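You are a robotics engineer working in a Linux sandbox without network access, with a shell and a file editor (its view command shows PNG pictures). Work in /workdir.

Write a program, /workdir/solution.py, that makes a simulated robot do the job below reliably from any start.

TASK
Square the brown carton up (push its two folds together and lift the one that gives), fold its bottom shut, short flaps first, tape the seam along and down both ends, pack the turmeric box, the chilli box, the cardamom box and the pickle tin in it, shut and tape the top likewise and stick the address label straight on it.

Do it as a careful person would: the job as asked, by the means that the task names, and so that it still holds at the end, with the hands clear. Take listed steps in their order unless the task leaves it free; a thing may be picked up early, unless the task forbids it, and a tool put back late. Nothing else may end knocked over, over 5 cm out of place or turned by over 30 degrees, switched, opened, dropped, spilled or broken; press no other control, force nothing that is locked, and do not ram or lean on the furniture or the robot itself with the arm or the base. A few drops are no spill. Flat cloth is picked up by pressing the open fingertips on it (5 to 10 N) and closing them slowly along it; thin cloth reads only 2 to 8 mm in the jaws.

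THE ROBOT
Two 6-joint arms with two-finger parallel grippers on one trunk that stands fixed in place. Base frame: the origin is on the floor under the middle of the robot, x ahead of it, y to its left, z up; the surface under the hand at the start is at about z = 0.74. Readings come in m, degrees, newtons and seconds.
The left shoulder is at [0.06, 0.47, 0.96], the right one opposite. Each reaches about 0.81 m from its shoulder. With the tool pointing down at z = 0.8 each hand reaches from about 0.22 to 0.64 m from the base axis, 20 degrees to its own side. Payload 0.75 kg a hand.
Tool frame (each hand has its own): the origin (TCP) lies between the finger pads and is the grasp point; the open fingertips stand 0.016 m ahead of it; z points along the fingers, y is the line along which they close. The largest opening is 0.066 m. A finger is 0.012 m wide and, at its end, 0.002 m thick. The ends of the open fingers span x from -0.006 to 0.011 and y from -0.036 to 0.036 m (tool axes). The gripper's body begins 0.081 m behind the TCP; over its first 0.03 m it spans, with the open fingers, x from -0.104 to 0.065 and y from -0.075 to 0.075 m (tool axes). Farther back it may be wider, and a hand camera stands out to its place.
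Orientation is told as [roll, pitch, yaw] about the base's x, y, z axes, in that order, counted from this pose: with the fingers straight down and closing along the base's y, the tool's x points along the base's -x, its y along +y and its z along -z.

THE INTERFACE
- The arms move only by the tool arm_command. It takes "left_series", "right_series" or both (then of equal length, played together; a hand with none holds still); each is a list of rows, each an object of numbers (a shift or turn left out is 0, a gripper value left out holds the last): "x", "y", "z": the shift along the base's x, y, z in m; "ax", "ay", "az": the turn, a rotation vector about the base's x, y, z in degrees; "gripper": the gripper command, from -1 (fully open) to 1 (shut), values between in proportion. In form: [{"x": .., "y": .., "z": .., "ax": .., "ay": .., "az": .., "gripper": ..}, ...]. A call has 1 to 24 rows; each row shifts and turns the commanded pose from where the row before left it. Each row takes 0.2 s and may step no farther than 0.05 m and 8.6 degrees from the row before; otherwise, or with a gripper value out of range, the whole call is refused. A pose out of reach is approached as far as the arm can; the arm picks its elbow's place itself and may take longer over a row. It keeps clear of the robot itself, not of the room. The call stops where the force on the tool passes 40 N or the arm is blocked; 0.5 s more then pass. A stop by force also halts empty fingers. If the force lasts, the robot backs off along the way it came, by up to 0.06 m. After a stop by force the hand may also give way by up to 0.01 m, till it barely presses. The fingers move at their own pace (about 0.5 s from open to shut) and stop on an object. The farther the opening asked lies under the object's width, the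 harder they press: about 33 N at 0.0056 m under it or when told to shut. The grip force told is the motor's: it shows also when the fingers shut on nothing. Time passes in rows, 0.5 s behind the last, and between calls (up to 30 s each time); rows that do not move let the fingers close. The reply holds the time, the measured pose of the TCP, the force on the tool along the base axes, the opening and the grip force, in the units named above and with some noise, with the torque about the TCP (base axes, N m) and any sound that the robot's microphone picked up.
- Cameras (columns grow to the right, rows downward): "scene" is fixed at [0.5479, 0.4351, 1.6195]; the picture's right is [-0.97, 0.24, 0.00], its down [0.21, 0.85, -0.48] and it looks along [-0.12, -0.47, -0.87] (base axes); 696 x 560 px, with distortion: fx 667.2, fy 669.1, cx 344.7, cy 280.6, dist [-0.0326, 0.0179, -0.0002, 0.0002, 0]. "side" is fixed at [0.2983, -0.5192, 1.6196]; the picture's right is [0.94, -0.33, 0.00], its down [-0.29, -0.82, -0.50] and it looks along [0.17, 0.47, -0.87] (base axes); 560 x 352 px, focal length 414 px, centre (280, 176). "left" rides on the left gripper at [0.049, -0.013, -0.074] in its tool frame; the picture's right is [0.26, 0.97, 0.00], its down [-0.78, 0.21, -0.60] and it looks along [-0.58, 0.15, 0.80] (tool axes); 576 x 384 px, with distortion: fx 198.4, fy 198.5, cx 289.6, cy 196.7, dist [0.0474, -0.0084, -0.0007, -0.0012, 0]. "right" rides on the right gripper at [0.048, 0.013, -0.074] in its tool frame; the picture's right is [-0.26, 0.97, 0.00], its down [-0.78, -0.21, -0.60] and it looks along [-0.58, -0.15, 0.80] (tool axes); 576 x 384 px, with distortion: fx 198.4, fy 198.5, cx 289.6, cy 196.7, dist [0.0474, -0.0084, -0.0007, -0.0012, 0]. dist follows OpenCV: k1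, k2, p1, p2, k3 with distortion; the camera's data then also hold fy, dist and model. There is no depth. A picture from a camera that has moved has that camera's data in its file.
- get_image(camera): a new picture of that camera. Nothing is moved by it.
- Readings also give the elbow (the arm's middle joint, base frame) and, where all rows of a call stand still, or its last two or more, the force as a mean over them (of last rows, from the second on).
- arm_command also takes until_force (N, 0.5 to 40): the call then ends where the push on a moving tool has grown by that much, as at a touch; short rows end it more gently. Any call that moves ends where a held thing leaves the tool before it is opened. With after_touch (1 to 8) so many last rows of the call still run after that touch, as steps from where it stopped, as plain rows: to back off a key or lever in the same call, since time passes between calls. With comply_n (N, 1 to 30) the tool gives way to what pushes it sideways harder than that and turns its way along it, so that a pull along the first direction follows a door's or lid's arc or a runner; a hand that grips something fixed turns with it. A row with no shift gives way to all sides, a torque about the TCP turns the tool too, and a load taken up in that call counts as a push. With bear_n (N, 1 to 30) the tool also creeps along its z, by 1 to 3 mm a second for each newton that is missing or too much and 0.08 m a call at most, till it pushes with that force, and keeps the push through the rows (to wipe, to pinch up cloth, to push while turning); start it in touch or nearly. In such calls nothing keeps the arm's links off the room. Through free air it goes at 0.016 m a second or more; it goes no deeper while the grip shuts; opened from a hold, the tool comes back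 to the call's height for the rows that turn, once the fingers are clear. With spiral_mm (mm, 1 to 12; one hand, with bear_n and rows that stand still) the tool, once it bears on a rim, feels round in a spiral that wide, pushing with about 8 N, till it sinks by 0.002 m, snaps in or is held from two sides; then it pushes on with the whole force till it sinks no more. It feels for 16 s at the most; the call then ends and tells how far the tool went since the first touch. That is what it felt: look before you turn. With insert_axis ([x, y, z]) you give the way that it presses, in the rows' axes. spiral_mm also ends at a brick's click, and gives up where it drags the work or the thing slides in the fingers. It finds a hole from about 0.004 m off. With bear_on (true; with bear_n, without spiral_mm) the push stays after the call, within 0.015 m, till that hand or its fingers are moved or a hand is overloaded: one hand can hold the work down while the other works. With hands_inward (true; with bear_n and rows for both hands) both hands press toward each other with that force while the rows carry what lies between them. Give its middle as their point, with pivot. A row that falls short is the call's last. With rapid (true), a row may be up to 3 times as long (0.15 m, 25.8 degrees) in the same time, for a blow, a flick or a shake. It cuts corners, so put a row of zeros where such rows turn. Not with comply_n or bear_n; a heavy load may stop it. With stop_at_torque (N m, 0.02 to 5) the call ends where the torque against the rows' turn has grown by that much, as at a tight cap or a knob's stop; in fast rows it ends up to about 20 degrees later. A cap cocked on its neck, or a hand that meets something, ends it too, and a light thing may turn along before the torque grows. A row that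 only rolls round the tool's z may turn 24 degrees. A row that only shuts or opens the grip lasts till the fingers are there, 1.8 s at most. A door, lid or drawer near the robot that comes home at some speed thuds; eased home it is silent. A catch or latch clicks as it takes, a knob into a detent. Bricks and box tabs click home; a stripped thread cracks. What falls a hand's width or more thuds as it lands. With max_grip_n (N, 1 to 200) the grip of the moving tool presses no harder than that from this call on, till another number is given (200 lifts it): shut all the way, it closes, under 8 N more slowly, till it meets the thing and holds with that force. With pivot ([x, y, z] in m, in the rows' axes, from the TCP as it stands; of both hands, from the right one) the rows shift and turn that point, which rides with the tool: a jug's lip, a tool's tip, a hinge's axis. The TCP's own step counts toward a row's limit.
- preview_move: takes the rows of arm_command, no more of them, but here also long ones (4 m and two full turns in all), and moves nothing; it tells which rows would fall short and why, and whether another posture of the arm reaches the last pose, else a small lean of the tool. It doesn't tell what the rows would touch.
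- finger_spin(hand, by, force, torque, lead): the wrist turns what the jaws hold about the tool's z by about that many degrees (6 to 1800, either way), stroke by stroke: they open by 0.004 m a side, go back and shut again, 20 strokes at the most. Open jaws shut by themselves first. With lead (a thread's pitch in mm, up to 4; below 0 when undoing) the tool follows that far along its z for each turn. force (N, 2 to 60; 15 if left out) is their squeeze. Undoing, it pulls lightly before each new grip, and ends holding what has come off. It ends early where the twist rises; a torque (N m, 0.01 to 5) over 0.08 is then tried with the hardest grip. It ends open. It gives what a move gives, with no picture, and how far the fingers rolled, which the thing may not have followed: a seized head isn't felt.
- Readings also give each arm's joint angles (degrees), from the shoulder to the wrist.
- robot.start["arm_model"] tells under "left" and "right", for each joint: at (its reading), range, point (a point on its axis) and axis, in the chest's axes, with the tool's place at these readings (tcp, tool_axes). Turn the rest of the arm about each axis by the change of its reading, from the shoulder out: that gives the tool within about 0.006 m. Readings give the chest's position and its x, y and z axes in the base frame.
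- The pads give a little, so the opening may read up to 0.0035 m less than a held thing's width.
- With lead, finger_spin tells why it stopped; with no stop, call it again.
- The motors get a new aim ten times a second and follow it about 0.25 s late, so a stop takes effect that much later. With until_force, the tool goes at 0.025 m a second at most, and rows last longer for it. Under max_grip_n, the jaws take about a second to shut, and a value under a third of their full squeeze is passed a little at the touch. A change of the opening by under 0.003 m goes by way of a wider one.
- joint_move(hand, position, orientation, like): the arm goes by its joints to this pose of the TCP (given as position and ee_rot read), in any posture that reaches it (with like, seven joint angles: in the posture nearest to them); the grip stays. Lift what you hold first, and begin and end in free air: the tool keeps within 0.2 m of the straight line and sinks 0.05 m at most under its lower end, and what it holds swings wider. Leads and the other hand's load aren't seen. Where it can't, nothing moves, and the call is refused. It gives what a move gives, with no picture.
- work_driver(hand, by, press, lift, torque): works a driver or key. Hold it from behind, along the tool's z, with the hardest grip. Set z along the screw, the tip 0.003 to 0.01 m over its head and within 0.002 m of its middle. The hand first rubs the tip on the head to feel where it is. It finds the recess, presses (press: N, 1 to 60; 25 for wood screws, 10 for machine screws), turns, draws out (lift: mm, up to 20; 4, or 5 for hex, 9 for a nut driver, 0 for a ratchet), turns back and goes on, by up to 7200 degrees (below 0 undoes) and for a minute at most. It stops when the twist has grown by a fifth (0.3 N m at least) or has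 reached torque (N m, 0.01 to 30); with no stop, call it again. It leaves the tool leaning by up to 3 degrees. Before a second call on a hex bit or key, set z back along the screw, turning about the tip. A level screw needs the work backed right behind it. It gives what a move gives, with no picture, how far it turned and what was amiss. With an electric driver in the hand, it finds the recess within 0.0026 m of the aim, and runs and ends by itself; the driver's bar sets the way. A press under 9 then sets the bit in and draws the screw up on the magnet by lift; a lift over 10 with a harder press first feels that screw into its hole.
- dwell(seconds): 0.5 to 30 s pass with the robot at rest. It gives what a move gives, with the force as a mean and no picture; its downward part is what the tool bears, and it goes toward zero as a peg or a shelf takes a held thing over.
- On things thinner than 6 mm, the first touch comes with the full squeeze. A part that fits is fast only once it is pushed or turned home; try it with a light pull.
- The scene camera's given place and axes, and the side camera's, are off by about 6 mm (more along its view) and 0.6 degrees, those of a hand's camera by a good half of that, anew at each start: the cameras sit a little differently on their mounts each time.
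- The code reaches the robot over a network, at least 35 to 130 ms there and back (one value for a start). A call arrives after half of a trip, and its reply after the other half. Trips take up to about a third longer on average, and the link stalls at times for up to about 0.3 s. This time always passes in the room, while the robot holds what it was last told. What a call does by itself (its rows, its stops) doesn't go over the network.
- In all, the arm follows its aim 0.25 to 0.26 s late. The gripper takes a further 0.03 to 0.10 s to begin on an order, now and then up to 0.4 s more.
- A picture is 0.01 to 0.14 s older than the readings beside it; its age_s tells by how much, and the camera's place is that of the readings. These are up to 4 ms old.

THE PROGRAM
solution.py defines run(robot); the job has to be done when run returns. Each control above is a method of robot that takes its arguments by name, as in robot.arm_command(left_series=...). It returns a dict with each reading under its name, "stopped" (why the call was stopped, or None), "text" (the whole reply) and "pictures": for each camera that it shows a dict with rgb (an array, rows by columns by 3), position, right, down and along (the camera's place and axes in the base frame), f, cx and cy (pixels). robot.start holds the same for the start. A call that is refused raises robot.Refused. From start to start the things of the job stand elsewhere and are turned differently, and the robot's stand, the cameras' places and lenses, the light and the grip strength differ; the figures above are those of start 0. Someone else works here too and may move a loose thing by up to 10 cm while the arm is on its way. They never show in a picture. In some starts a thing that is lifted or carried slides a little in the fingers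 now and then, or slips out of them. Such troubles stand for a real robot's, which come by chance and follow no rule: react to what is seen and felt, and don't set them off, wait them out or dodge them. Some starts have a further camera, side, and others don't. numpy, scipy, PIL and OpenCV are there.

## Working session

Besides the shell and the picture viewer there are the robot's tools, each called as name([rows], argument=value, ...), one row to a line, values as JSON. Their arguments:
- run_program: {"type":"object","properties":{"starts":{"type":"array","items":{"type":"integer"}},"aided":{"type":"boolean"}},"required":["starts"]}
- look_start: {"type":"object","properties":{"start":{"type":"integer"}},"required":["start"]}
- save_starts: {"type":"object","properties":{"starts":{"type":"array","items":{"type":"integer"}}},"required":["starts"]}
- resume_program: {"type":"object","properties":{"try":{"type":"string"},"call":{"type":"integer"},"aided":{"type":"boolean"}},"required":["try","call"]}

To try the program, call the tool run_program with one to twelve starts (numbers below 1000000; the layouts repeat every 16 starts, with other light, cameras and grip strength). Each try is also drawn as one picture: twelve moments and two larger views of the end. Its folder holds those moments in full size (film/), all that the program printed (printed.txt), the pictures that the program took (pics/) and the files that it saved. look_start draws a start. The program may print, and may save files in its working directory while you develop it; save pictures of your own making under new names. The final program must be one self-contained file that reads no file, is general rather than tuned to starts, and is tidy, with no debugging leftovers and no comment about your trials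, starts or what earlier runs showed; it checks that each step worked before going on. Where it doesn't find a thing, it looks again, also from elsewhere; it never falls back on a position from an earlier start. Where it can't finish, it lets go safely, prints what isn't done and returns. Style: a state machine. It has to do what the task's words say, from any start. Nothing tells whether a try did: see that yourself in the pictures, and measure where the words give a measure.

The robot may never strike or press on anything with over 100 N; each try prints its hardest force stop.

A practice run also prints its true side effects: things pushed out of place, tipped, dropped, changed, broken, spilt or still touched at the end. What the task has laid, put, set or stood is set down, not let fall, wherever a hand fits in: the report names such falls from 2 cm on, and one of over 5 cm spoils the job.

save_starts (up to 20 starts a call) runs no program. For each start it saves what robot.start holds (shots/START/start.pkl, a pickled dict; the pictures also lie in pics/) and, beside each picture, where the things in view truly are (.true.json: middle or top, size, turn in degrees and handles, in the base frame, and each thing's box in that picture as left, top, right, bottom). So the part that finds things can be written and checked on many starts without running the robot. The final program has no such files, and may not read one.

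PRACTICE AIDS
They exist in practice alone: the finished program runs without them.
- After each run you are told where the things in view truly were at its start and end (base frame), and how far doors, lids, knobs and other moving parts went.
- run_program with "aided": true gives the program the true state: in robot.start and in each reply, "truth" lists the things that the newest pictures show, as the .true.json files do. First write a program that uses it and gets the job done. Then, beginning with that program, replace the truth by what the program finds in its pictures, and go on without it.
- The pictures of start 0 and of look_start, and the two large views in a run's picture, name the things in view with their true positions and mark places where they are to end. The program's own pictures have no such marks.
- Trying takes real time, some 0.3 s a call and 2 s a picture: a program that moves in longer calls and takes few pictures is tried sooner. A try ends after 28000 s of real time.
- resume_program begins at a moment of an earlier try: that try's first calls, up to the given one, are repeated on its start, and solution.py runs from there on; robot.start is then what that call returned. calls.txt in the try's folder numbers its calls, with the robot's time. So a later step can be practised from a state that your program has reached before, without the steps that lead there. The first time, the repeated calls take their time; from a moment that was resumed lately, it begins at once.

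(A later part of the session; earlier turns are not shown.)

run_program(starts=[117,118,119,120,121,122,123,124,125,126,127,128])

```text
start 117: the program ran to its end; ended at 1243 s after 819 calls; force stops 0; side effects: none; picture: runs/080_start117/film.png
truly, at the start (base frame, m): brown carton middle [0.531, -0.216, 0.742], turned -98.0 degrees; turmeric box middle [0.413, -0.015, 0.757], turned 93.0 degrees; brown carton inside top [0.487, -0.21, 0.828], turned -98.0 degrees; chilli box middle [0.358, 0.141, 0.757], turned -142.0 degrees; cardamom box middle [0.497, 0.106, 0.755], turned 18.0 degrees; pickle tin middle [0.574, 0.2, 0.761], turned 134.0 degrees; address label middle [0.616, 0.065, 0.815], turned -90.0 degrees; brown carton left bottom flap middle [0.447, -0.169, 0.749], turned to 0.0 degrees (shut 90.0, open 0.0); brown carton front bottom flap middle [0.438, -0.203, 0.742], turned to 0.0 degrees (shut 90.0, open 0.0); brown carton left wall middle [0.536, -0.181, 0.749], turned to 2.0 degrees (shut 90.0, open 0.0); brown carton back bottom flap middle [0.415, -0.371, 0.752], turned to 0.0 degrees (shut 90.0, open 0.0); brown carton back wall middle [0.508, -0.384, 0.752], turned to 178.0 degrees (shut 90.0, open 0.0); brown carton left top flap middle [0.625, -0.194, 0.749], turned to 0.0 degrees (shut 90.0, open 0.0); brown carton front top flap middle [0.624, -0.229, 0.742], turned to 0.0 degrees (shut 90.0, open 0.0); brown carton back top flap middle [0.601, -0.397, 0.752], turned to 0.0 degrees (shut 90.0, open 0.0); label feeder middle [0.642, 0.065, 0.777], turned -90.0 degrees
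truly, at the end (base frame, m): brown carton middle [0.517, -0.107, 0.792], turned -60.0 degrees; address label middle [0.398, -0.166, 0.845], turned -151.0 degrees; brown carton back top flap middle [0.406, -0.176, 0.843], turned to 90.1 degrees (shut 90.0, open 0.0); brown carton right top flap middle [0.482, -0.221, 0.836], turned to 94.5 degrees (shut 90.0, open 0.0)
truly, parts that move: brown carton left bottom flap turns from 90 (shut) to 0 (open) degrees: 0 at the start, 0 to 94.6 on the way, 89.7 at the end; brown carton front bottom flap turns from 90 (shut) to 0 (open) degrees: 0 at the start, -0.1 to 90.3 on the way, 90 at the end; brown carton left wall turns from 90 (shut) to 0 (open) degrees: 2 at the start, 2 to 135 on the way, 88.8 at the end; brown carton back bottom flap turns from 90 (shut) to 0 (open) degrees: 0 at the start, -1.5 to 90.3 on the way, 90.1 at the end; brown carton back wall turns from 90 (shut) to 0 (open) degrees: 178 at the start, 45 to 178 on the way, 91.2 at the end; brown carton left top flap turns from 90 (shut) to 0 (open) degrees: 0 at the start, 0 to 94.4 on the way, 89.9 at the end; brown carton front top flap turns from 90 (shut) to 0 (open) degrees: 0 at the start, 0 to 90.3 on the way, 90.2 at the end; brown carton back top flap turns from 90 (shut) to 0 (open) degrees: 0 at the start, -0.4 to 90.3 on the way, 90.1 at the end
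No tape on the left end.
The job is done.

start 118: the program ran to its end; ended at 979 s after 669 calls; force stops 0; side effects: none; picture: runs/080_start118/film.png
truly, at the start (base frame, m): brown carton middle [0.46, -0.08, 0.742], turned -82.0 degrees; turmeric box middle [0.381, 0.138, 0.757], turned 131.0 degrees; brown carton inside top [0.416, -0.086, 0.828], turned -82.0 degrees; chilli box middle [0.406, 0.301, 0.757], turned 102.0 degrees; cardamom box middle [0.531, 0.131, 0.755], turned 35.0 degrees; pickle tin middle [0.506, 0.305, 0.761], turned -105.0 degrees; address label middle [0.602, 0.286, 0.815], turned -79.0 degrees; brown carton left bottom flap middle [0.366, -0.057, 0.749], turned to 0.0 degrees (shut 90.0, open 0.0); brown carton front bottom flap middle [0.367, -0.093, 0.742], turned to 0.0 degrees (shut 90.0, open 0.0); brown carton left wall middle [0.455, -0.046, 0.749], turned to 2.0 degrees (shut 90.0, open 0.0); brown carton back bottom flap middle [0.389, -0.261, 0.752], turned to 0.0 degrees (shut 90.0, open 0.0); brown carton back wall middle [0.482, -0.249, 0.752], turned to 178.0 degrees (shut 90.0, open 0.0); brown carton right bottom flap middle [0.397, -0.295, 0.745], turned to -0.0 degrees (shut 90.0, open 0.0); brown carton left top flap middle [0.544, -0.034, 0.749], turned to 0.0 degrees (shut 90.0, open 0.0); brown carton front top flap middle [0.553, -0.068, 0.742], turned to 0.0 degrees (shut 90.0, open 0.0); brown carton right wall middle [0.487, -0.284, 0.745], turned to 2.0 degrees (shut 90.0, open 0.0)
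truly, at the end (base frame, m): brown carton middle [0.513, -0.108, 0.792], turned -64.0 degrees; address label middle [0.396, -0.17, 0.845], turned -154.0 degrees; brown carton right top flap middle [0.47, -0.219, 0.835], turned to 94.9 degrees (shut 90.0, open 0.0); brown carton back top flap middle [0.398, -0.169, 0.843], turned to 90.1 degrees (shut 90.0, open 0.0)
truly, parts that move: brown carton left bottom flap turns from 90 (shut) to 0 (open) degrees: 0 at the start, 0 to 94.2 on the way, 89.7 at the end; brown carton front bottom flap turns from 90 (shut) to 0 (open) degrees: 0 at the start, -0.6 to 90.3 on the way, 90 at the end; brown carton left wall turns from 90 (shut) to 0 (open) degrees: 2 at the start, 2 to 135 on the way, 88.6 at the end; brown carton back bottom flap turns from 90 (shut) to 0 (open) degrees: 0 at the start, -1.1 to 90.3 on the way, 90 at the end; brown carton back wall turns from 90 (shut) to 0 (open) degrees: 178 at the start, 45 to 178 on the way, 91.4 at the end; brown carton right bottom flap turns from 90 (shut) to 0 (open) degrees: -0 at the start, -0 to 172 on the way, 89.7 at the end; brown carton left top flap turns from 90 (shut) to 0 (open) degrees: 0 at the start, 0 to 94.5 on the way, 89.9 at the end; brown carton front top flap turns from 90 (shut) to 0 (open) degrees: 0 at the start, -0.8 to 90.3 on the way, 90.2 at the end
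The job is done.

start 119: the program ran to its end; ended at 1005 s after 719 calls; force stops 0; side effects: none; picture: runs/080_start119/film.png
truly, at the start (base frame, m): brown carton middle [0.501, -0.207, 0.742], turned -101.0 degrees; turmeric box middle [0.395, 0.243, 0.757], turned 103.0 degrees; brown carton inside top [0.457, -0.198, 0.828], turned -101.0 degrees; chilli box middle [0.371, 0.132, 0.757], turned 26.0 degrees; cardamom box middle [0.398, 0.026, 0.755], turned -151.0 degrees; pickle tin middle [0.555, -0.014, 0.761], turned -155.0 degrees; address label middle [0.576, 0.165, 0.815], turned -108.0 degrees; brown carton left bottom flap middle [0.42, -0.155, 0.749], turned to 0.0 degrees (shut 90.0, open 0.0); brown carton front bottom flap middle [0.409, -0.188, 0.742], turned to 0.0 degrees (shut 90.0, open 0.0); brown carton left wall middle [0.508, -0.173, 0.749], turned to 2.0 degrees (shut 90.0, open 0.0); brown carton back bottom flap middle [0.375, -0.355, 0.752], turned to 0.0 degrees (shut 90.0, open 0.0); brown carton right bottom flap middle [0.372, -0.39, 0.745], turned to -0.0 degrees (shut 90.0, open 0.0); brown carton back wall middle [0.467, -0.374, 0.752], turned to 178.0 degrees (shut 90.0, open 0.0); brown carton left top flap middle [0.596, -0.19, 0.749], turned to 0.0 degrees (shut 90.0, open 0.0); brown carton front top flap middle [0.593, -0.226, 0.742], turned to 0.0 degrees (shut 90.0, open 0.0); brown carton right wall middle [0.46, -0.408, 0.745], turned to 2.0 degrees (shut 90.0, open 0.0)
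truly, at the end (base frame, m): brown carton middle [0.51, -0.103, 0.792], turned -63.0 degrees; address label middle [0.4, -0.161, 0.845], turned -153.0 degrees; brown carton right top flap middle [0.469, -0.214, 0.838], turned to 91.2 degrees (shut 90.0, open 0.0); brown carton back top flap middle [0.395, -0.165, 0.843], turned to 90.1 degrees (shut 90.0, open 0.0)
truly, parts that move: brown carton left bottom flap turns from 90 (shut) to 0 (open) degrees: 0 at the start, 0 to 95.1 on the way, 89.7 at the end; brown carton front bottom flap turns from 90 (shut) to 0 (open) degrees: 0 at the start, -0.3 to 90.3 on the way, 90 at the end; brown carton left wall turns from 90 (shut) to 0 (open) degrees: 2 at the start, 2 to 135 on the way, 89.3 at the end; brown carton back bottom flap turns from 90 (shut) to 0 (open) degrees: 0 at the start, -0.4 to 90.3 on the way, 90 at the end; brown carton right bottom flap turns from 90 (shut) to 0 (open) degrees: -0 at the start, -0 to 172 on the way, 89.7 at the end; brown carton back wall turns from 90 (shut) to 0 (open) degrees: 178 at the start, 45 to 178 on the way, 90.7 at the end; brown carton left top flap turns from 90 (shut) to 0 (open) degrees: 0 at the start, 0 to 94.8 on the way, 89.9 at the end; brown carton front top flap turns from 90 (shut) to 0 (open) degrees: 0 at the start, -0.2 to 90.3 on the way, 90.2 at the end
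The job is done.

start 120: the program ran to its end; ended at 953 s after 689 calls; force stops 0; side effects: none; picture: runs/080_start120/film.png
truly, at the start (base frame, m): brown carton middle [0.482, -0.207, 0.742], turned -96.0 degrees; turmeric box middle [0.327, 0.05, 0.757], turned -159.0 degrees; brown carton inside top [0.438, -0.202, 0.828], turned -96.0 degrees; chilli box middle [0.321, 0.176, 0.757], turned 78.0 degrees; cardamom box middle [0.462, -0.011, 0.755], turned 115.0 degrees; pickle tin middle [0.481, 0.164, 0.761], turned 77.0 degrees; address label middle [0.572, 0.027, 0.815], turned -100.0 degrees; brown carton back bottom flap middle [0.37, -0.366, 0.752], turned to 0.0 degrees (shut 90.0, open 0.0); brown carton front bottom flap middle [0.389, -0.197, 0.742], turned to 0.0 degrees (shut 90.0, open 0.0); brown carton back wall middle [0.463, -0.376, 0.752], turned to 178.0 degrees (shut 90.0, open 0.0); brown carton left bottom flap middle [0.397, -0.162, 0.749], turned to 0.0 degrees (shut 90.0, open 0.0); brown carton left wall middle [0.486, -0.172, 0.749], turned to 2.0 degrees (shut 90.0, open 0.0); brown carton back top flap middle [0.556, -0.387, 0.752], turned to -0.1 degrees (shut 90.0, open 0.0); brown carton front top flap middle [0.575, -0.218, 0.742], turned to 0.0 degrees (shut 90.0, open 0.0); brown carton left top flap middle [0.575, -0.182, 0.749], turned to 0.0 degrees (shut 90.0, open 0.0); label feeder middle [0.598, 0.023, 0.777], turned -100.0 degrees
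truly, at the end (base frame, m): brown carton middle [0.519, -0.098, 0.792], turned -64.0 degrees; address label middle [0.401, -0.157, 0.845], turned -156.0 degrees; brown carton right top flap middle [0.476, -0.21, 0.839], turned to 90.8 degrees (shut 90.0, open 0.0); brown carton back top flap middle [0.404, -0.16, 0.843], turned to 90.2 degrees (shut 90.0, open 0.0)
truly, parts that move: brown carton back bottom flap turns from 90 (shut) to 0 (open) degrees: 0 at the start, 0 to 90.3 on the way, 90 at the end; brown carton front bottom flap turns from 90 (shut) to 0 (open) degrees: 0 at the start, 0 to 90.3 on the way, 90 at the end; brown carton back wall turns from 90 (shut) to 0 (open) degrees: 178 at the start, 45 to 178 on the way, 91.7 at the end; brown carton left bottom flap turns from 90 (shut) to 0 (open) degrees: 0 at the start, 0 to 94.4 on the way, 89.7 at the end; brown carton left wall turns from 90 (shut) to 0 (open) degrees: 2 at the start, 2 to 135 on the way, 88.3 at the end; brown carton back top flap turns from 90 (shut) to 0 (open) degrees: -0.1 at the start, -0.2 to 90.3 on the way, 90.2 at the end; brown carton front top flap turns from 90 (shut) to 0 (open) degrees: 0 at the start, -0.5 to 90.3 on the way, 90.2 at the end; brown carton left top flap turns from 90 (shut) to 0 (open) degrees: 0 at the start, 0 to 94.5 on the way, 90 at the end
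The job is done.

start 121: the program ran to its end; ended at 1127 s after 752 calls; force stops 0; side effects: none; picture: runs/080_start121/film.png
truly, at the start (base frame, m): brown carton middle [0.477, -0.238, 0.742], turned -88.0 degrees; turmeric box middle [0.329, 0.003, 0.757], turned -82.0 degrees; brown carton inside top [0.433, -0.24, 0.828], turned -88.0 degrees; chilli box middle [0.366, 0.199, 0.757], turned -50.0 degrees; cardamom box middle [0.461, -0.011, 0.755], turned -56.0 degrees; pickle tin middle [0.49, 0.088, 0.761], turned -40.0 degrees; address label middle [0.581, -0.006, 0.815], turned -93.0 degrees; brown carton back wall middle [0.483, -0.408, 0.752], turned to 178.0 degrees (shut 90.0, open 0.0); brown carton back bottom flap middle [0.389, -0.411, 0.752], turned to 0.0 degrees (shut 90.0, open 0.0); brown carton right wall middle [0.484, -0.443, 0.745], turned to 2.0 degrees (shut 90.0, open 0.0); brown carton right bottom flap middle [0.395, -0.446, 0.745], turned to -0.0 degrees (shut 90.0, open 0.0); brown carton back top flap middle [0.577, -0.405, 0.752], turned to 0.0 degrees (shut 90.0, open 0.0); brown carton right top flap middle [0.574, -0.44, 0.745], turned to -0.0 degrees (shut 90.0, open 0.0); brown carton front bottom flap middle [0.384, -0.242, 0.742], turned to 0.0 degrees (shut 90.0, open 0.0); brown carton left wall middle [0.476, -0.203, 0.749], turned to 2.0 degrees (shut 90.0, open 0.0); brown carton left bottom flap middle [0.386, -0.206, 0.749], turned to 0.0 degrees (shut 90.0, open 0.0)
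truly, at the end (base frame, m): brown carton middle [0.508, -0.105, 0.792], turned -64.0 degrees; address label middle [0.384, -0.151, 0.845], turned -153.0 degrees; brown carton right top flap middle [0.464, -0.217, 0.838], turned to 91.5 degrees (shut 90.0, open 0.0); brown carton back top flap middle [0.393, -0.168, 0.843], turned to 90.2 degrees (shut 90.0, open 0.0)
truly, parts that move: brown carton back wall turns from 90 (shut) to 0 (open) degrees: 178 at the start, 45 to 178 on the way, 92.1 at the end; brown carton back bottom flap turns from 90 (shut) to 0 (open) degrees: 0 at the start, 0 to 90.3 on the way, 90.1 at the end; brown carton right wall turns from 90 (shut) to 0 (open) degrees: 2 at the start, 2 to 135 on the way, 87.9 at the end; brown carton right bottom flap turns from 90 (shut) to 0 (open) degrees: -0 at the start, -0 to 172 on the way, 89.7 at the end; brown carton back top flap turns from 90 (shut) to 0 (open) degrees: 0 at the start, 0 to 90.3 on the way, 90.2 at the end; brown carton right top flap turns from 90 (shut) to 0 (open) degrees: -0 at the start, -0 to 172 on the way, 91.5 at the end; brown carton front bottom flap turns from 90 (shut) to 0 (open) degrees: 0 at the start, -0.3 to 90.3 on the way, 90 at the end; brown carton left wall turns from 90 (shut) to 0 (open) degrees: 2 at the start, 2 to 135 on the way, 87.9 at the end
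Trouble in square_up: the carton is not in sight.
Trouble in pack: the turmeric box is not in sight.
The job is done.

start 122: the program ran to its end; ended at 1093 s after 739 calls; force stops 0; side effects: none; picture: runs/080_start122/film.png
truly, at the start (base frame, m): brown carton middle [0.39, -0.167, 0.742], turned -80.0 degrees; turmeric box middle [0.323, 0.042, 0.757], turned 47.0 degrees; brown carton inside top [0.346, -0.174, 0.828], turned -80.0 degrees; chilli box middle [0.364, 0.286, 0.757], turned 94.0 degrees; cardamom box middle [0.481, 0.057, 0.755], turned -59.0 degrees; pickle tin middle [0.34, 0.173, 0.761], turned -124.0 degrees; address label middle [0.621, 0.108, 0.815], turned -113.0 degrees; brown carton left bottom flap middle [0.295, -0.148, 0.749], turned to 0.0 degrees (shut 90.0, open 0.0); brown carton front bottom flap middle [0.298, -0.183, 0.742], turned to 0.0 degrees (shut 90.0, open 0.0); brown carton left wall middle [0.384, -0.132, 0.749], turned to 2.0 degrees (shut 90.0, open 0.0); brown carton back bottom flap middle [0.327, -0.35, 0.752], turned to 0.0 degrees (shut 90.0, open 0.0); brown carton left top flap middle [0.473, -0.116, 0.749], turned to 0.0 degrees (shut 90.0, open 0.0); brown carton back wall middle [0.42, -0.334, 0.752], turned to 178.0 degrees (shut 90.0, open 0.0); brown carton front top flap middle [0.483, -0.15, 0.742], turned to 0.0 degrees (shut 90.0, open 0.0); brown carton right bottom flap middle [0.337, -0.384, 0.745], turned to -0.0 degrees (shut 90.0, open 0.0); brown carton right wall middle [0.426, -0.369, 0.745], turned to 2.0 degrees (shut 90.0, open 0.0)
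truly, at the end (base frame, m): brown carton middle [0.514, -0.096, 0.792], turned -64.0 degrees; address label middle [0.402, -0.157, 0.845], turned -154.0 degrees; brown carton right top flap middle [0.471, -0.209, 0.837], turned to 93.1 degrees (shut 90.0, open 0.0); brown carton back top flap middle [0.4, -0.159, 0.843], turned to 90.2 degrees (shut 90.0, open 0.0)
truly, parts that move: brown carton left bottom flap turns from 90 (shut) to 0 (open) degrees: 0 at the start, 0 to 94.7 on the way, 89.7 at the end; brown carton front bottom flap turns from 90 (shut) to 0 (open) degrees: 0 at the start, -0.2 to 90.3 on the way, 90 at the end; brown carton left wall turns from 90 (shut) to 0 (open) degrees: 2 at the start, 2 to 135 on the way, 87.7 at the end; brown carton back bottom flap turns from 90 (shut) to 0 (open) degrees: 0 at the start, -0.1 to 90.3 on the way, 90 at the end; brown carton left top flap turns from 90 (shut) to 0 (open) degrees: 0 at the start, 0 to 94.3 on the way, 89.9 at the end; brown carton back wall turns from 90 (shut) to 0 (open) degrees: 178 at the start, 45 to 178 on the way, 92.3 at the end; brown carton front top flap turns from 90 (shut) to 0 (open) degrees: 0 at the start, -0.6 to 90.3 on the way, 90.2 at the end; brown carton right bottom flap turns from 90 (shut) to 0 (open) degrees: -0 at the start, -0 to 172 on the way, 89.7 at the end
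Trouble in make_room: a move was stopped.
Trouble in pack: a move was stopped.
The job is done.

start 123: the program ran to its end; ended at 914 s after 639 calls; force stops 0; side effects: none; picture: runs/080_start123/film.png
truly, at the start (base frame, m): brown carton middle [0.446, -0.085, 0.742], turned -90.0 degrees; turmeric box middle [0.285, 0.101, 0.757], turned -86.0 degrees; brown carton inside top [0.401, -0.085, 0.828], turned -90.0 degrees; chilli box middle [0.465, 0.156, 0.757], turned -125.0 degrees; cardamom box middle [0.471, 0.298, 0.755], turned 8.0 degrees; pickle tin middle [0.367, 0.317, 0.761], turned -64.0 degrees; address label middle [0.566, 0.165, 0.815], turned -90.0 degrees; brown carton left bottom flap middle [0.356, -0.05, 0.749], turned to 0.0 degrees (shut 90.0, open 0.0); brown carton front bottom flap middle [0.352, -0.085, 0.742], turned to 0.0 degrees (shut 90.0, open 0.0); brown carton left wall middle [0.446, -0.05, 0.749], turned to 2.0 degrees (shut 90.0, open 0.0); brown carton back bottom flap middle [0.352, -0.255, 0.752], turned to 0.0 degrees (shut 90.0, open 0.0); label feeder middle [0.592, 0.165, 0.777], turned -90.0 degrees; brown carton back wall middle [0.446, -0.255, 0.752], turned to 178.0 degrees (shut 90.0, open 0.0); brown carton left top flap middle [0.536, -0.05, 0.749], turned to 0.0 degrees (shut 90.0, open 0.0); brown carton right bottom flap middle [0.356, -0.29, 0.745], turned to -0.0 degrees (shut 90.0, open 0.0); brown carton front top flap middle [0.54, -0.085, 0.742], turned to 0.0 degrees (shut 90.0, open 0.0)
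truly, at the end (base frame, m): brown carton middle [0.519, -0.106, 0.792], turned -63.0 degrees; address label middle [0.404, -0.164, 0.845], turned -151.0 degrees; brown carton right top flap middle [0.478, -0.217, 0.838], turned to 91.4 degrees (shut 90.0, open 0.0); red tape gun middle [0.45, -0.503, 0.769], turned 9.0 degrees; brown carton back top flap middle [0.404, -0.168, 0.843], turned to 90.2 degrees (shut 90.0, open 0.0)
truly, parts that move: brown carton left bottom flap turns from 90 (shut) to 0 (open) degrees: 0 at the start, 0 to 94.2 on the way, 89.7 at the end; brown carton front bottom flap turns from 90 (shut) to 0 (open) degrees: 0 at the start, -0.5 to 90.3 on the way, 90.1 at the end; brown carton left wall turns from 90 (shut) to 0 (open) degrees: 2 at the start, 2 to 135 on the way, 88.8 at the end; brown carton back bottom flap turns from 90 (shut) to 0 (open) degrees: 0 at the start, -0.3 to 90.3 on the way, 90.1 at the end; brown carton back wall turns from 90 (shut) to 0 (open) degrees: 178 at the start, 45 to 178 on the way, 91.2 at the end; brown carton left top flap turns from 90 (shut) to 0 (open) degrees: 0 at the start, 0 to 95.1 on the way, 89.9 at the end; brown carton right bottom flap turns from 90 (shut) to 0 (open) degrees: -0 at the start, -0 to 172 on the way, 89.7 at the end; brown carton front top flap turns from 90 (shut) to 0 (open) degrees: 0 at the start, -0.4 to 90.3 on the way, 90.2 at the end
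The job is done.

start 124: the program ran to its end; ended at 1019 s after 713 calls; force stops 0; side effects: none; picture: runs/080_start124/film.png
truly, at the start (base frame, m): brown carton middle [0.446, -0.235, 0.742], turned -90.0 degrees; turmeric box middle [0.336, -0.058, 0.757], turned -23.0 degrees; brown carton inside top [0.401, -0.235, 0.828], turned -90.0 degrees; chilli box middle [0.376, 0.054, 0.757], turned -87.0 degrees; cardamom box middle [0.472, -0.069, 0.755], turned 82.0 degrees; pickle tin middle [0.397, 0.166, 0.761], turned 62.0 degrees; address label middle [0.566, 0.015, 0.815], turned -90.0 degrees; brown carton back wall middle [0.446, -0.405, 0.752], turned to 178.0 degrees (shut 90.0, open 0.0); brown carton back bottom flap middle [0.352, -0.405, 0.752], turned to 0.0 degrees (shut 90.0, open 0.0); label feeder middle [0.592, 0.015, 0.777], turned -90.0 degrees; brown carton right wall middle [0.446, -0.44, 0.745], turned to 2.0 degrees (shut 90.0, open 0.0); brown carton back top flap middle [0.54, -0.405, 0.752], turned to 0.0 degrees (shut 90.0, open 0.0); brown carton right bottom flap middle [0.356, -0.44, 0.745], turned to -0.0 degrees (shut 90.0, open 0.0); brown carton left wall middle [0.446, -0.2, 0.749], turned to 2.0 degrees (shut 90.0, open 0.0); brown carton front bottom flap middle [0.352, -0.235, 0.742], turned to 0.0 degrees (shut 90.0, open 0.0); brown carton left bottom flap middle [0.356, -0.2, 0.749], turned to 0.0 degrees (shut 90.0, open 0.0)
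truly, at the end (base frame, m): brown carton middle [0.515, -0.098, 0.792], turned -64.0 degrees; address label middle [0.395, -0.14, 0.845], turned -153.0 degrees; brown carton right top flap middle [0.472, -0.21, 0.839], turned to 90.7 degrees (shut 90.0, open 0.0); brown carton back top flap middle [0.4, -0.16, 0.843], turned to 90.1 degrees (shut 90.0, open 0.0)
truly, parts that move: brown carton back wall turns from 90 (shut) to 0 (open) degrees: 178 at the start, 45 to 178 on the way, 91.8 at the end; brown carton back bottom flap turns from 90 (shut) to 0 (open) degrees: 0 at the start, 0 to 90.3 on the way, 90.1 at the end; brown carton right wall turns from 90 (shut) to 0 (open) degrees: 2 at the start, 2 to 135 on the way, 88.2 at the end; brown carton back top flap turns from 90 (shut) to 0 (open) degrees: 0 at the start, -1.6 to 90.3 on the way, 90.1 at the end; brown carton right bottom flap turns from 90 (shut) to 0 (open) degrees: -0 at the start, -0 to 172 on the way, 89.7 at the end; brown carton left wall turns from 90 (shut) to 0 (open) degrees: 2 at the start, 2 to 135 on the way, 88.2 at the end; brown carton front bottom flap turns from 90 (shut) to 0 (open) degrees: 0 at the start, -0.6 to 90.3 on the way, 90 at the end; brown carton left bottom flap turns from 90 (shut) to 0 (open) degrees: 0 at the start, 0 to 94.4 on the way, 89.7 at the end
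The tape gun has shifted in the jaws.
The job is done.

start 125: the program ran to its end; ended at 996 s after 681 calls; force stops 0; side effects: none; picture: runs/080_start125/film.png
truly, at the start (base frame, m): brown carton middle [0.462, -0.131, 0.742], turned -91.0 degrees; turmeric box middle [0.346, 0.12, 0.757], turned 4.0 degrees; brown carton inside top [0.418, -0.13, 0.828], turned -91.0 degrees; chilli box middle [0.375, 0.249, 0.757], turned 23.0 degrees; cardamom box middle [0.474, 0.049, 0.755], turned -159.0 degrees; pickle tin middle [0.547, 0.3, 0.761], turned 117.0 degrees; address label middle [0.582, 0.139, 0.815], turned -82.0 degrees; brown carton left bottom flap middle [0.373, -0.095, 0.749], turned to 0.0 degrees (shut 90.0, open 0.0); brown carton front bottom flap middle [0.368, -0.13, 0.742], turned to 0.0 degrees (shut 90.0, open 0.0); brown carton left wall middle [0.463, -0.096, 0.749], turned to 2.0 degrees (shut 90.0, open 0.0); brown carton back bottom flap middle [0.366, -0.3, 0.752], turned to 0.0 degrees (shut 90.0, open 0.0); brown carton left top flap middle [0.553, -0.097, 0.749], turned to 0.0 degrees (shut 90.0, open 0.0); brown carton front top flap middle [0.556, -0.132, 0.742], turned to 0.0 degrees (shut 90.0, open 0.0); brown carton back wall middle [0.46, -0.301, 0.752], turned to 178.0 degrees (shut 90.0, open 0.0); brown carton right bottom flap middle [0.369, -0.335, 0.745], turned to -0.0 degrees (shut 90.0, open 0.0); label feeder middle [0.607, 0.143, 0.777], turned -82.0 degrees
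truly, at the end (base frame, m): brown carton middle [0.512, -0.102, 0.792], turned -63.0 degrees; address label middle [0.399, -0.161, 0.845], turned -152.0 degrees; brown carton right top flap middle [0.47, -0.215, 0.838], turned to 91.0 degrees (shut 90.0, open 0.0); brown carton back top flap middle [0.398, -0.167, 0.843], turned to 90.2 degrees (shut 90.0, open 0.0)
truly, parts that move: brown carton left bottom flap turns from 90 (shut) to 0 (open) degrees: 0 at the start, 0 to 94.5 on the way, 89.7 at the end; brown carton front bottom flap turns from 90 (shut) to 0 (open) degrees: 0 at the start, -1.6 to 90.3 on the way, 90 at the end; brown carton left wall turns from 90 (shut) to 0 (open) degrees: 2 at the start, 2 to 135 on the way, 87.7 at the end; brown carton back bottom flap turns from 90 (shut) to 0 (open) degrees: 0 at the start, -1.5 to 90.3 on the way, 90.1 at the end; brown carton left top flap turns from 90 (shut) to 0 (open) degrees: 0 at the start, 0 to 94.3 on the way, 90 at the end; brown carton front top flap turns from 90 (shut) to 0 (open) degrees: 0 at the start, -1.6 to 90.3 on the way, 90.2 at the end; brown carton back wall turns from 90 (shut) to 0 (open) degrees: 178 at the start, 45 to 178 on the way, 92.3 at the end; brown carton right bottom flap turns from 90 (shut) to 0 (open) degrees: -0 at the start, -0 to 172 on the way, 89.7 at the end
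The job is done.

start 126: the program ran to its end; ended at 966 s after 676 calls; force stops 0; side effects: none; picture: runs/080_start126/film.png
truly, at the start (base frame, m): brown carton middle [0.449, -0.202, 0.742], turned -75.0 degrees; turmeric box middle [0.373, 0.025, 0.757], turned 98.0 degrees; brown carton inside top [0.406, -0.213, 0.828], turned -75.0 degrees; chilli box middle [0.344, 0.161, 0.757], turned -138.0 degrees; cardamom box middle [0.48, 0.088, 0.755], turned -82.0 degrees; pickle tin middle [0.521, 0.216, 0.761], turned -166.0 degrees; address label middle [0.621, 0.057, 0.815], turned -119.0 degrees; brown carton left bottom flap middle [0.353, -0.191, 0.749], turned to 0.0 degrees (shut 90.0, open 0.0); brown carton front bottom flap middle [0.359, -0.226, 0.742], turned to 0.0 degrees (shut 90.0, open 0.0); brown carton left wall middle [0.44, -0.168, 0.749], turned to 2.0 degrees (shut 90.0, open 0.0); brown carton left top flap middle [0.527, -0.144, 0.749], turned to 0.0 degrees (shut 90.0, open 0.0); brown carton front top flap middle [0.54, -0.177, 0.742], turned to 0.0 degrees (shut 90.0, open 0.0); brown carton back bottom flap middle [0.403, -0.39, 0.752], turned to 0.0 degrees (shut 90.0, open 0.0); brown carton back wall middle [0.494, -0.366, 0.752], turned to 178.0 degrees (shut 90.0, open 0.0); brown carton back top flap middle [0.584, -0.341, 0.752], turned to 0.0 degrees (shut 90.0, open 0.0); label feeder middle [0.643, 0.044, 0.777], turned -119.0 degrees
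truly, at the end (base frame, m): brown carton middle [0.508, -0.1, 0.792], turned -64.0 degrees; address label middle [0.394, -0.163, 0.845], turned -153.0 degrees; brown carton right top flap middle [0.465, -0.213, 0.835], turned to 95.2 degrees (shut 90.0, open 0.0); brown carton back top flap middle [0.394, -0.163, 0.843], turned to 90.2 degrees (shut 90.0, open 0.0)
truly, parts that move: brown carton left bottom flap turns from 90 (shut) to 0 (open) degrees: 0 at the start, 0 to 94.4 on the way, 89.7 at the end; brown carton front bottom flap turns from 90 (shut) to 0 (open) degrees: 0 at the start, -0.6 to 90.3 on the way, 90 at the end; brown carton left wall turns from 90 (shut) to 0 (open) degrees: 2 at the start, 2 to 135 on the way, 87.7 at the end; brown carton left top flap turns from 90 (shut) to 0 (open) degrees: 0 at the start, 0 to 94.3 on the way, 89.9 at the end; brown carton front top flap turns from 90 (shut) to 0 (open) degrees: 0 at the start, 0 to 90.3 on the way, 90.2 at the end; brown carton back bottom flap turns from 90 (shut) to 0 (open) degrees: 0 at the start, 0 to 90.3 on the way, 90 at the end; brown carton back wall turns from 90 (shut) to 0 (open) degrees: 178 at the start, 45 to 178 on the way, 92.3 at the end; brown carton back top flap turns from 90 (shut) to 0 (open) degrees: 0 at the start, -0.1 to 90.3 on the way, 90.2 at the end
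The job is done.

start 127: the program ran to its end; ended at 978 s after 651 calls; force stops 0; side effects: none; picture: runs/080_start127/film.png
truly, at the start (base frame, m): brown carton middle [0.403, -0.124, 0.742], turned -78.0 degrees; turmeric box middle [0.382, 0.075, 0.757], turned 25.0 degrees; brown carton inside top [0.359, -0.133, 0.828], turned -78.0 degrees; chilli box middle [0.39, 0.241, 0.757], turned -168.0 degrees; cardamom box middle [0.561, 0.114, 0.755], turned 73.0 degrees; pickle tin middle [0.496, 0.277, 0.761], turned -88.0 degrees; address label middle [0.593, 0.255, 0.815], turned -94.0 degrees; brown carton left bottom flap middle [0.308, -0.108, 0.749], turned to 0.0 degrees (shut 90.0, open 0.0); brown carton front bottom flap middle [0.311, -0.143, 0.742], turned to 0.0 degrees (shut 90.0, open 0.0); label feeder middle [0.619, 0.253, 0.777], turned -94.0 degrees; brown carton left wall middle [0.396, -0.09, 0.749], turned to 2.0 degrees (shut 90.0, open 0.0); brown carton left top flap middle [0.484, -0.072, 0.749], turned to 0.0 degrees (shut 90.0, open 0.0); brown carton back bottom flap middle [0.345, -0.31, 0.752], turned to 0.0 degrees (shut 90.0, open 0.0); brown carton front top flap middle [0.495, -0.105, 0.742], turned to 0.0 degrees (shut 90.0, open 0.0); brown carton back wall middle [0.437, -0.291, 0.752], turned to 178.0 degrees (shut 90.0, open 0.0); brown carton back top flap middle [0.529, -0.272, 0.752], turned to 0.0 degrees (shut 90.0, open 0.0)
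truly, at the end (base frame, m): brown carton middle [0.519, -0.101, 0.792], turned -64.0 degrees; address label middle [0.406, -0.163, 0.845], turned -153.0 degrees; brown carton right top flap middle [0.475, -0.214, 0.838], turned to 91.5 degrees (shut 90.0, open 0.0); brown carton back top flap middle [0.404, -0.165, 0.843], turned to 90.2 degrees (shut 90.0, open 0.0)
truly, parts that move: brown carton left bottom flap turns from 90 (shut) to 0 (open) degrees: 0 at the start, 0 to 94.5 on the way, 89.7 at the end; brown carton front bottom flap turns from 90 (shut) to 0 (open) degrees: 0 at the start, -0.1 to 90.3 on the way, 90 at the end; brown carton left wall turns from 90 (shut) to 0 (open) degrees: 2 at the start, 2 to 135 on the way, 87.7 at the end; brown carton left top flap turns from 90 (shut) to 0 (open) degrees: 0 at the start, 0 to 94.5 on the way, 89.9 at the end; brown carton back bottom flap turns from 90 (shut) to 0 (open) degrees: 0 at the start, 0 to 90.3 on the way, 90 at the end; brown carton front top flap turns from 90 (shut) to 0 (open) degrees: 0 at the start, -0.7 to 90.3 on the way, 90.2 at the end; brown carton back wall turns from 90 (shut) to 0 (open) degrees: 178 at the start, 45 to 178 on the way, 92.3 at the end; brown carton back top flap turns from 90 (shut) to 0 (open) degrees: 0 at the start, -0.4 to 90.3 on the way, 90.2 at the end
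The job is done.

start 128: the program ran to its end; ended at 793 s after 579 calls; force stops 0; side effects: none; picture: runs/080_start128/film.png
truly, at the start (base frame, m): brown carton middle [0.446, -0.085, 0.742], turned -90.0 degrees; turmeric box middle [0.313, 0.108, 0.757], turned -90.0 degrees; brown carton inside top [0.401, -0.085, 0.828], turned -90.0 degrees; chilli box middle [0.371, 0.229, 0.757], turned -142.0 degrees; cardamom box middle [0.453, 0.101, 0.755], turned 70.0 degrees; pickle tin middle [0.473, 0.26, 0.761], turned 174.0 degrees; address label middle [0.566, 0.165, 0.815], turned -90.0 degrees; brown carton left bottom flap middle [0.356, -0.05, 0.749], turned to 0.0 degrees (shut 90.0, open 0.0); brown carton front bottom flap middle [0.352, -0.085, 0.742], turned to 0.0 degrees (shut 90.0, open 0.0); brown carton left wall middle [0.446, -0.05, 0.749], turned to 2.0 degrees (shut 90.0, open 0.0); brown carton back bottom flap middle [0.352, -0.255, 0.752], turned to 0.0 degrees (shut 90.0, open 0.0); label feeder middle [0.592, 0.165, 0.777], turned -90.0 degrees; brown carton right bottom flap middle [0.356, -0.29, 0.745], turned to -0.0 degrees (shut 90.0, open 0.0); brown carton left top flap middle [0.536, -0.05, 0.749], turned to 0.0 degrees (shut 90.0, open 0.0); brown carton back wall middle [0.446, -0.255, 0.752], turned to 178.0 degrees (shut 90.0, open 0.0); brown carton front top flap middle [0.54, -0.085, 0.742], turned to 0.0 degrees (shut 90.0, open 0.0)
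truly, at the end (base frame, m): brown carton middle [0.323, -0.228, 0.876], turned -63.0 degrees; turmeric box middle [0.309, 0.122, 0.757], turned -90.0 degrees; brown carton inside top [0.4, -0.188, 0.921], turned -63.0 degrees; chilli box middle [0.371, 0.229, 0.757], turned -142.0 degrees; cardamom box middle [0.552, 0.323, 0.755], turned 70.0 degrees; pickle tin middle [0.473, 0.26, 0.761], turned 174.0 degrees; address label middle [0.566, 0.165, 0.815], turned -90.0 degrees; brown carton front bottom flap middle [0.323, -0.228, 0.97], turned to -0.0 degrees (shut 90.0, open 0.0); brown carton right bottom flap middle [0.436, -0.259, 0.914], turned to 102.1 degrees (shut 90.0, open 0.0); brown carton right wall middle [0.456, -0.296, 0.876], turned to 89.9 degrees (shut 90.0, open 0.0); brown carton back bottom flap middle [0.477, -0.148, 0.97], turned to 0.0 degrees (shut 90.0, open 0.0); brown carton left bottom flap middle [0.36, -0.112, 0.947], turned to 55.9 degrees (shut 90.0, open 0.0); brown carton right top flap middle [0.456, -0.296, 0.787], turned to -0.0 degrees (shut 90.0, open 0.0); red tape gun middle [0.455, -0.506, 0.769], turned 10.0 degrees
truly, parts that move: brown carton left bottom flap turns from 90 (shut) to 0 (open) degrees: 0 at the start, 0 to 94.6 on the way, 55.9 at the end; brown carton front bottom flap turns from 90 (shut) to 0 (open) degrees: 0 at the start, 0 to 0.1 on the way, -0 at the end; brown carton left wall turns from 90 (shut) to 0 (open) degrees: 2 at the start, 2 to 135 on the way, 89.9 at the end; brown carton back bottom flap turns from 90 (shut) to 0 (open) degrees: 0 at the start, 0 to 0 on the way, 0 at the end; brown carton right bottom flap turns from 90 (shut) to 0 (open) degrees: -0 at the start, -0 to 172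 on the way, 102.1 at the end; brown carton left top flap turns from 90 (shut) to 0 (open) degrees: 0 at the start, 0 to 0 on the way, 0 at the end; brown carton back wall turns from 90 (shut) to 0 (open) degrees: 178 at the start, 45 to 178 on the way, 90.1 at the end; brown carton front top flap turns from 90 (shut) to 0 (open) degrees: 0 at the start, 0 to 1.7 on the way, 0.1 at the end
Trouble in shut: the right arm has no way to the carton.
Trouble in shut: the right arm has no way to the carton.
Trouble in shut: the right arm has no way to the carton.
Trouble in shut: the right arm has no way to the carton.
Trouble in shut: the right arm has no way to the carton.
Trouble in shut: the right arm has no way to the carton.
Not done: shut and tape the bottom; pack the goods; shut and tape the top; stick the label on straight.
```

```bash
cd /workdir; python3 dev/f2.py 080; grep -n "def fold_short_flaps" src/60_job.py; sed -n '/def fold_short_flaps/,/def turn_over/p' src/60_job.py; sed -n 1,160p src/50_bench.py
```

```text
338:    def fold_short_flaps(self):
    def fold_short_flaps(self):
        """Fold both in; the left hand stays on its flap, and the right one creases its own so that it stays down."""
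        body, c = self.body, self.carton

        def arc(arm, angle):
            return Goal(c.at(-arm.sign * (0.123 - 0.06 * sin(angle)), 0, 0.006 * sin(angle) + 0.06 * cos(angle)),
                        leaning(arm.sign * c.along, 63 - 13 * arm.sign), 0.06)
        self.move_both(self.reach_both(lambda arm: [[arc(arm, a) for a in (-20, 0, 20, 45, 65, 82)]])[1:], step=0.01)
        c.flaps[:2] = 94, max(c.flaps[1], 52)
        on = Goal(c.at(0.08, 0.04, 0.01))
        body.move(left=[Goal(c.at(0.1, 0, 0.05)), Goal(c.at(0.1, 0.04, 0.05), None, 0.035),
                        Goal(c.at(0.082, 0.04, 0.025)), on, on.pushing(-UP * 7)], step=0.012)
        body.move(right=[arc(self.right, 112), Goal(c.at(-0.07, 0, 0.04)), Goal(c.at(-0.11, 0, 0.09))], step=0.015)
        creasing = self.reach_one("carton", self.right, lambda: [[
            Goal(c.at(-0.12, 0.015, 0.06), leaning(c.across, 15), WIDE),
            Goal(c.at(-0.118, 0.015, 0)), Goal(c.at(-0.12, 0.015, -0.03))]])
        body.move(right=creasing[1:], step=0.01)
        body.move(right=Goal(opening=0))
        creased = self.right.width < 0.012
        c.flaps[1] = 91
        body.move(right=Goal(opening=WIDE))
        body.move(right=[Goal(c.at(-0.118, 0.015, 0.03)), Goal(c.at(-0.15, 0, 0.09))])
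        if not creased:
            raise Trouble("the right short flap is not creased")

    def crease_long_flap(self, arm):
        """The right hand takes the near flap by its right end, the left the far flap by its left end, and folds it."""
        body, c, flap = self.body, self.carton, 2 if arm is self.right else 3

        def grip(side, angle, out=0.06, opening=None):
            spoke = UP * cos(angle) + arm.sign * c.across * sin(angle)
            return Goal(c.at(-arm.sign * 0.088, -arm.sign * c.WIDTH / 2, c.STEP) + spoke * out,
                        tool_axes(arm.sign * c.along, side * spoke), opening)
        folding = self.reach_one("carton", arm, lambda: [
            [grip(side, c.flaps[flap], 0.12, 0.04)] + [grip(side, a) for a in np.linspace(c.flaps[flap], 72, 13)]
            for side in (-1, 1)])[1:]
        body.move_one(arm, folding[0], step=0.015)
        body.move_one(arm, Goal(opening=0))
        if not 0.001 < arm.width < 0.006:
            raise Trouble("the long flap is not in the jaws")
        body.move_one(arm, folding[1:])
        c.flaps[flap] = 70
        return [goal for goal in folding[::-1] if abs(goal.axes[2, 0]) < cos(35)]

    def fold_long_flaps(self):
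        """Fold both in, till they lie under the left hand's fingers."""
        body, c = self.body, self.carton
        self.crease_long_flap(self.right)
        if self.left.push.any():
            body.move(left=[self.left.by(UP * 0.025), Goal(c.at(0.16, 0.04, 0.06))], step=0.02)
        body.move(left=self.crease_long_flap(self.left))
        body.move(left=Goal(opening=0.025))
        body.move(left=self.left.back(0.06))
        c.flaps[[0, 3]] = 88, 36
        arcs = [[Goal(c.at(along, 0.055 - 0.056 * sin(a), 0.006 + 0.056 * cos(a)), self.holding.axes, WIDE,
                      -(c.across * cos(a) + UP * sin(a)) * push) for a, push in ((25, 0), (40, 2), (55, 4), (72, 5))]
                for along in (0.074, 0.082, 0.09)]
        body.move(left=body.approach(self.left, [[arc[0].shifted(UP * 0.05)] + arc for arc in arcs])[1:], step=0.008)
        body.move(right=Goal(opening=0.012))
        body.move(right=self.right.by(-c.along * 0.045), step=0.012)

    def press_long_flaps(self):
        """Come down with the left hand on long flaps that have been folded before."""
        self.body.rest(self.right)
        way = self.reach_one("carton", self.left, lambda: [
            [self.holding.shifted(UP * up).pushing(NONE) for up in (0.078, 0)]])
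        self.body.move(left=way[1], step=0.008)

    def hold_long_flaps(self):
        self.body.move(left=self.holding, step=0.008)
        self.carton.flaps[:] = 89, 91, 85, 85
        self.see("carton")
        if self.carton.flaps[2:].min() < 70:
            raise Trouble("the long flaps are not down")

    def turn_over(self):
# ---------------------------------------------------------------- the bench

class Bench:
    """The robot, what it knows of the things before it, and how it keeps that up to date."""
    # Pairs of postures, left and right, that look at the table with the joints turned far apart.
    TOUR = np.array([((70, -13, 142, -86, 29, -69), (34, -1, 122, 37, 33, 46)),
                     ((75, 13, 116, -65, 50, -76), (-41, -31, 162, 71, 49, 138)),
                     ((76, 22, 102, -65, 45, -83), (-64, 10, 143, 57, 89, 89)),
                     ((7, 19, 106, 63, 62, -137), (-49, 17, 126, 60, 91, 84)),
                     ((39, 47, 46, 2, 91, -32), (66, -1, 126, -51, 56, -7)),
                     ((61, 11, 99, -2, 32, 13), (65, -4, 123, -48, 44, -105)),
                     ((-4, 21, 115, 77, 71, 100), (30, 31, 65, -8, 91, -79)),
                     ((-6, 22, 96, 66, 86, 80), (-20, 24, 93, 45, 92, -85))], float)
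    # Such pairs that pass over the standing carton.
    HIGH_TOUR = np.array([((40, 0, 80, 0, 112, 0), (-10, 0, 78, 0, 112, 0)),
                          ((20, 22, 55, 0, 108, -70), (32, 0, 78, 0, 114, 0)),
                          ((62, 24, 50, 0, 112, 60), (12, 22, 52, 0, 110, -75))], float)

    def __init__(self, robot):
        self.body = Body(robot, self.obstacles)
        self.left, self.right = self.arms = self.body.arms
        self.eyes = Eyes(self.body)
        self.table = Table(TABLE, 0.2, 0.6)
        self.things = {}
        self.missed = None  # the thing that a close look did not show

    @property
    def carton(self):
        return self.things["carton"]

    @property
    def goods(self):
        """Those that lie on the table."""
        return [thing for name, thing in self.things.items() if name in GOODS]

    def obstacles(self, *but):
        """Boxes round the robot's platform, the table and the things on it."""
        boxes = [PLATFORM]
        if "table" not in but:
            boxes.append(Box(vec(0.8, 0, self.table.height - 0.1), np.eye(3), vec(0.6, 1.2, 0.1)))
        return boxes + [box for name, thing in self.things.items() if name not in but for box in thing.boxes()]

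    def tour(self, stops):
        """Views from all round; the hands have to be high."""
        rest = Body.REST, Body.REST
        self.body.swing_both(*rest)
        views = self.eyes.look(*self.arms)
        for number, postures in enumerate(stops):
            self.body.swing_both(*postures)
            views += self.eyes.look(*self.arms, fixed=number % 3 == 2)
        self.body.swing_both(*rest)
        return views + self.eyes.look()

    def survey(self):
        """Find all things and, by the flat carton and them, the true places of the hands and cameras."""
        eyes, views = self.eyes, self.tour(self.TOUR)
        eyes.balance(views, eyes.grid(((0.34, 0.6), (-0.7, 0.35)), TABLE))
        flat = eyes.guesses(Flat(0, 0, 0, TABLE), views, Flat.AREA)[0]
        things, _ = eyes.calibrate([flat], views, (0.06, 0.04, 0.02, 0.01, 0.005))
        nowhere = 0, 0, 0, things[0].table
        wanted = {"feeder": Feeder(*nowhere), "gun": Gun(*nowhere), **{name: Good(*nowhere, name) for name in GOODS}}
        missing = []
        for name, thing in wanted.items():
            thing, found = eyes.search(thing, views, thing.AREA, [box for other in things for box in other.boxes()])
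            things.append(thing)
            missing += [] if found.sure else [name]
        things, _ = eyes.calibrate(things, views, (0.006, 0.004, 0.003))
        for arm in self.arms:
            self.body.start_afresh(arm)
        missing += [] if eyes.refine(things[0], views, (0.003,))[1].support > 0.8 else ["carton"]
        if missing:
            raise Trouble("the %s was not found" % missing[-1])
        self.things = dict(zip(["carton", *wanted], things))
        self.table = eyes.find_table(things, views)

    def search(self, thing, views):
        """Search the views for a thing. A good may lie behind the carton, but in it only if it has fallen."""
        screens, others = [], []
        if isinstance(thing, Good):
            screens = self.carton.boxes()
            others = self.obstacles(thing.name, "table", "carton") + ([] if thing.fallen else [self.carton.patch()[1]])
        for view in views:
            view.screens = screens
        return self.eyes.search(thing, views, thing.surroundings(), others)

    def update(self, name, views):
        """Find a thing anew in the views; gives how far it has moved, or None if they do not show it."""
        thing = self.things[name]
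        seen, found = self.search(thing, views)
        return thing.become(seen) if found.sure else None

    def recognise(self, name, views):
        """Find a thing anew in the views, in whatever form it now has; tells whether they show it."""
        seen, found = max((self.search(form, views) for form in self.things[name].forms()),
                          key=lambda pair: pair[1].merit * pair[1].support)
        if found.sure:
            self.things[name] = seen
        return found.sure

    def see(self, name, *arms, views=None):
        """Look for a thing from these hands and the fixed cameras; gives how far it has moved.

        One that does not show from here even after a look round has found it is taken to lie as found.
        """
        moved = self.update(name, views or self.eyes.look(*(arms or self.arms)))
        if name == self.missed:
            self.missed = None
        elif moved is None:
            self.missed = name
            raise Trouble("the %s is not in sight" % name)
        return moved or 0.0

    def look_round(self):
        """Find all things anew; gives the names of those that do not show."""
        views = self.tour(self.HIGH_TOUR)
        lost = [name for name in self.things if not self.recognise(name, views)]
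        if self.missed in lost:
            self.missed = None
        return lost

    def reach(self, name, plans, **options):
        """Take hands to the start of the best path that their plans offer for a thing, following it if it has moved."""
        for _ in range(3):
            paths = {arm: self.body.approach(arm, plan(), name, **options) for arm, plan in plans.items()}
            moved = self.see(name, *(() if name == "carton" else plans))
            if moved < 0.0015:
                return paths
            if moved < 0.015:
                return {arm: self.body.approach(arm, plan(), name, **options) for arm, plan in plans.items()}
        raise Trouble("the %s does not stay in place" % name)

    def reach_one(self, name, arm, plan, **options):
        return self.reach(name, {arm: plan}, **options)[arm]

    def reach_both(self, plan):
        """As `reach`, for both hands at the carton; gives pairs of goals."""
        return list(zip(*self.reach("carton", {arm: partial(plan, arm) for arm in self.arms}).values()))

    def move_both(self, pairs, **options):
        self.body.move(*map(list, zip(*pairs)), **options)

    def ways_to_drag(self, name, arm, shift, twist=0.0):
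        """Ways to press the fingertips on a thing, and to slide and turn it on the table."""
        thing = self.things[name]
        tilts, opening, press = thing.DRAG
        for tilt in tilts:
            on = Goal(thing.top, leaning(heading(bearing(thing.top - arm.shoulder)), tilt), opening)
            sliding = on.pushing((unit(shift) / 3 - UP) * press)
            stroke = carried(sliding, thing.foot, (shift, UP * twist))
            off = stroke[-1].pushing(NONE)
            yield [on.shifted(UP * 0.05), on, on.pushing(-UP * press), sliding, *stroke, off, off.shifted(UP * 0.06)]

    def drag(self, name, arm, shift, twist=0.0):
        thing = self.things[name]
        way = self.reach_one(name, arm, partial(self.ways_to_drag, name, arm, shift, twist))
        self.body.move_one(arm, way[1:], step=0.008)
        thing.x, thing.y, thing.yaw = thing.values + (*shift[:2], twist)
        self.see(name)
```

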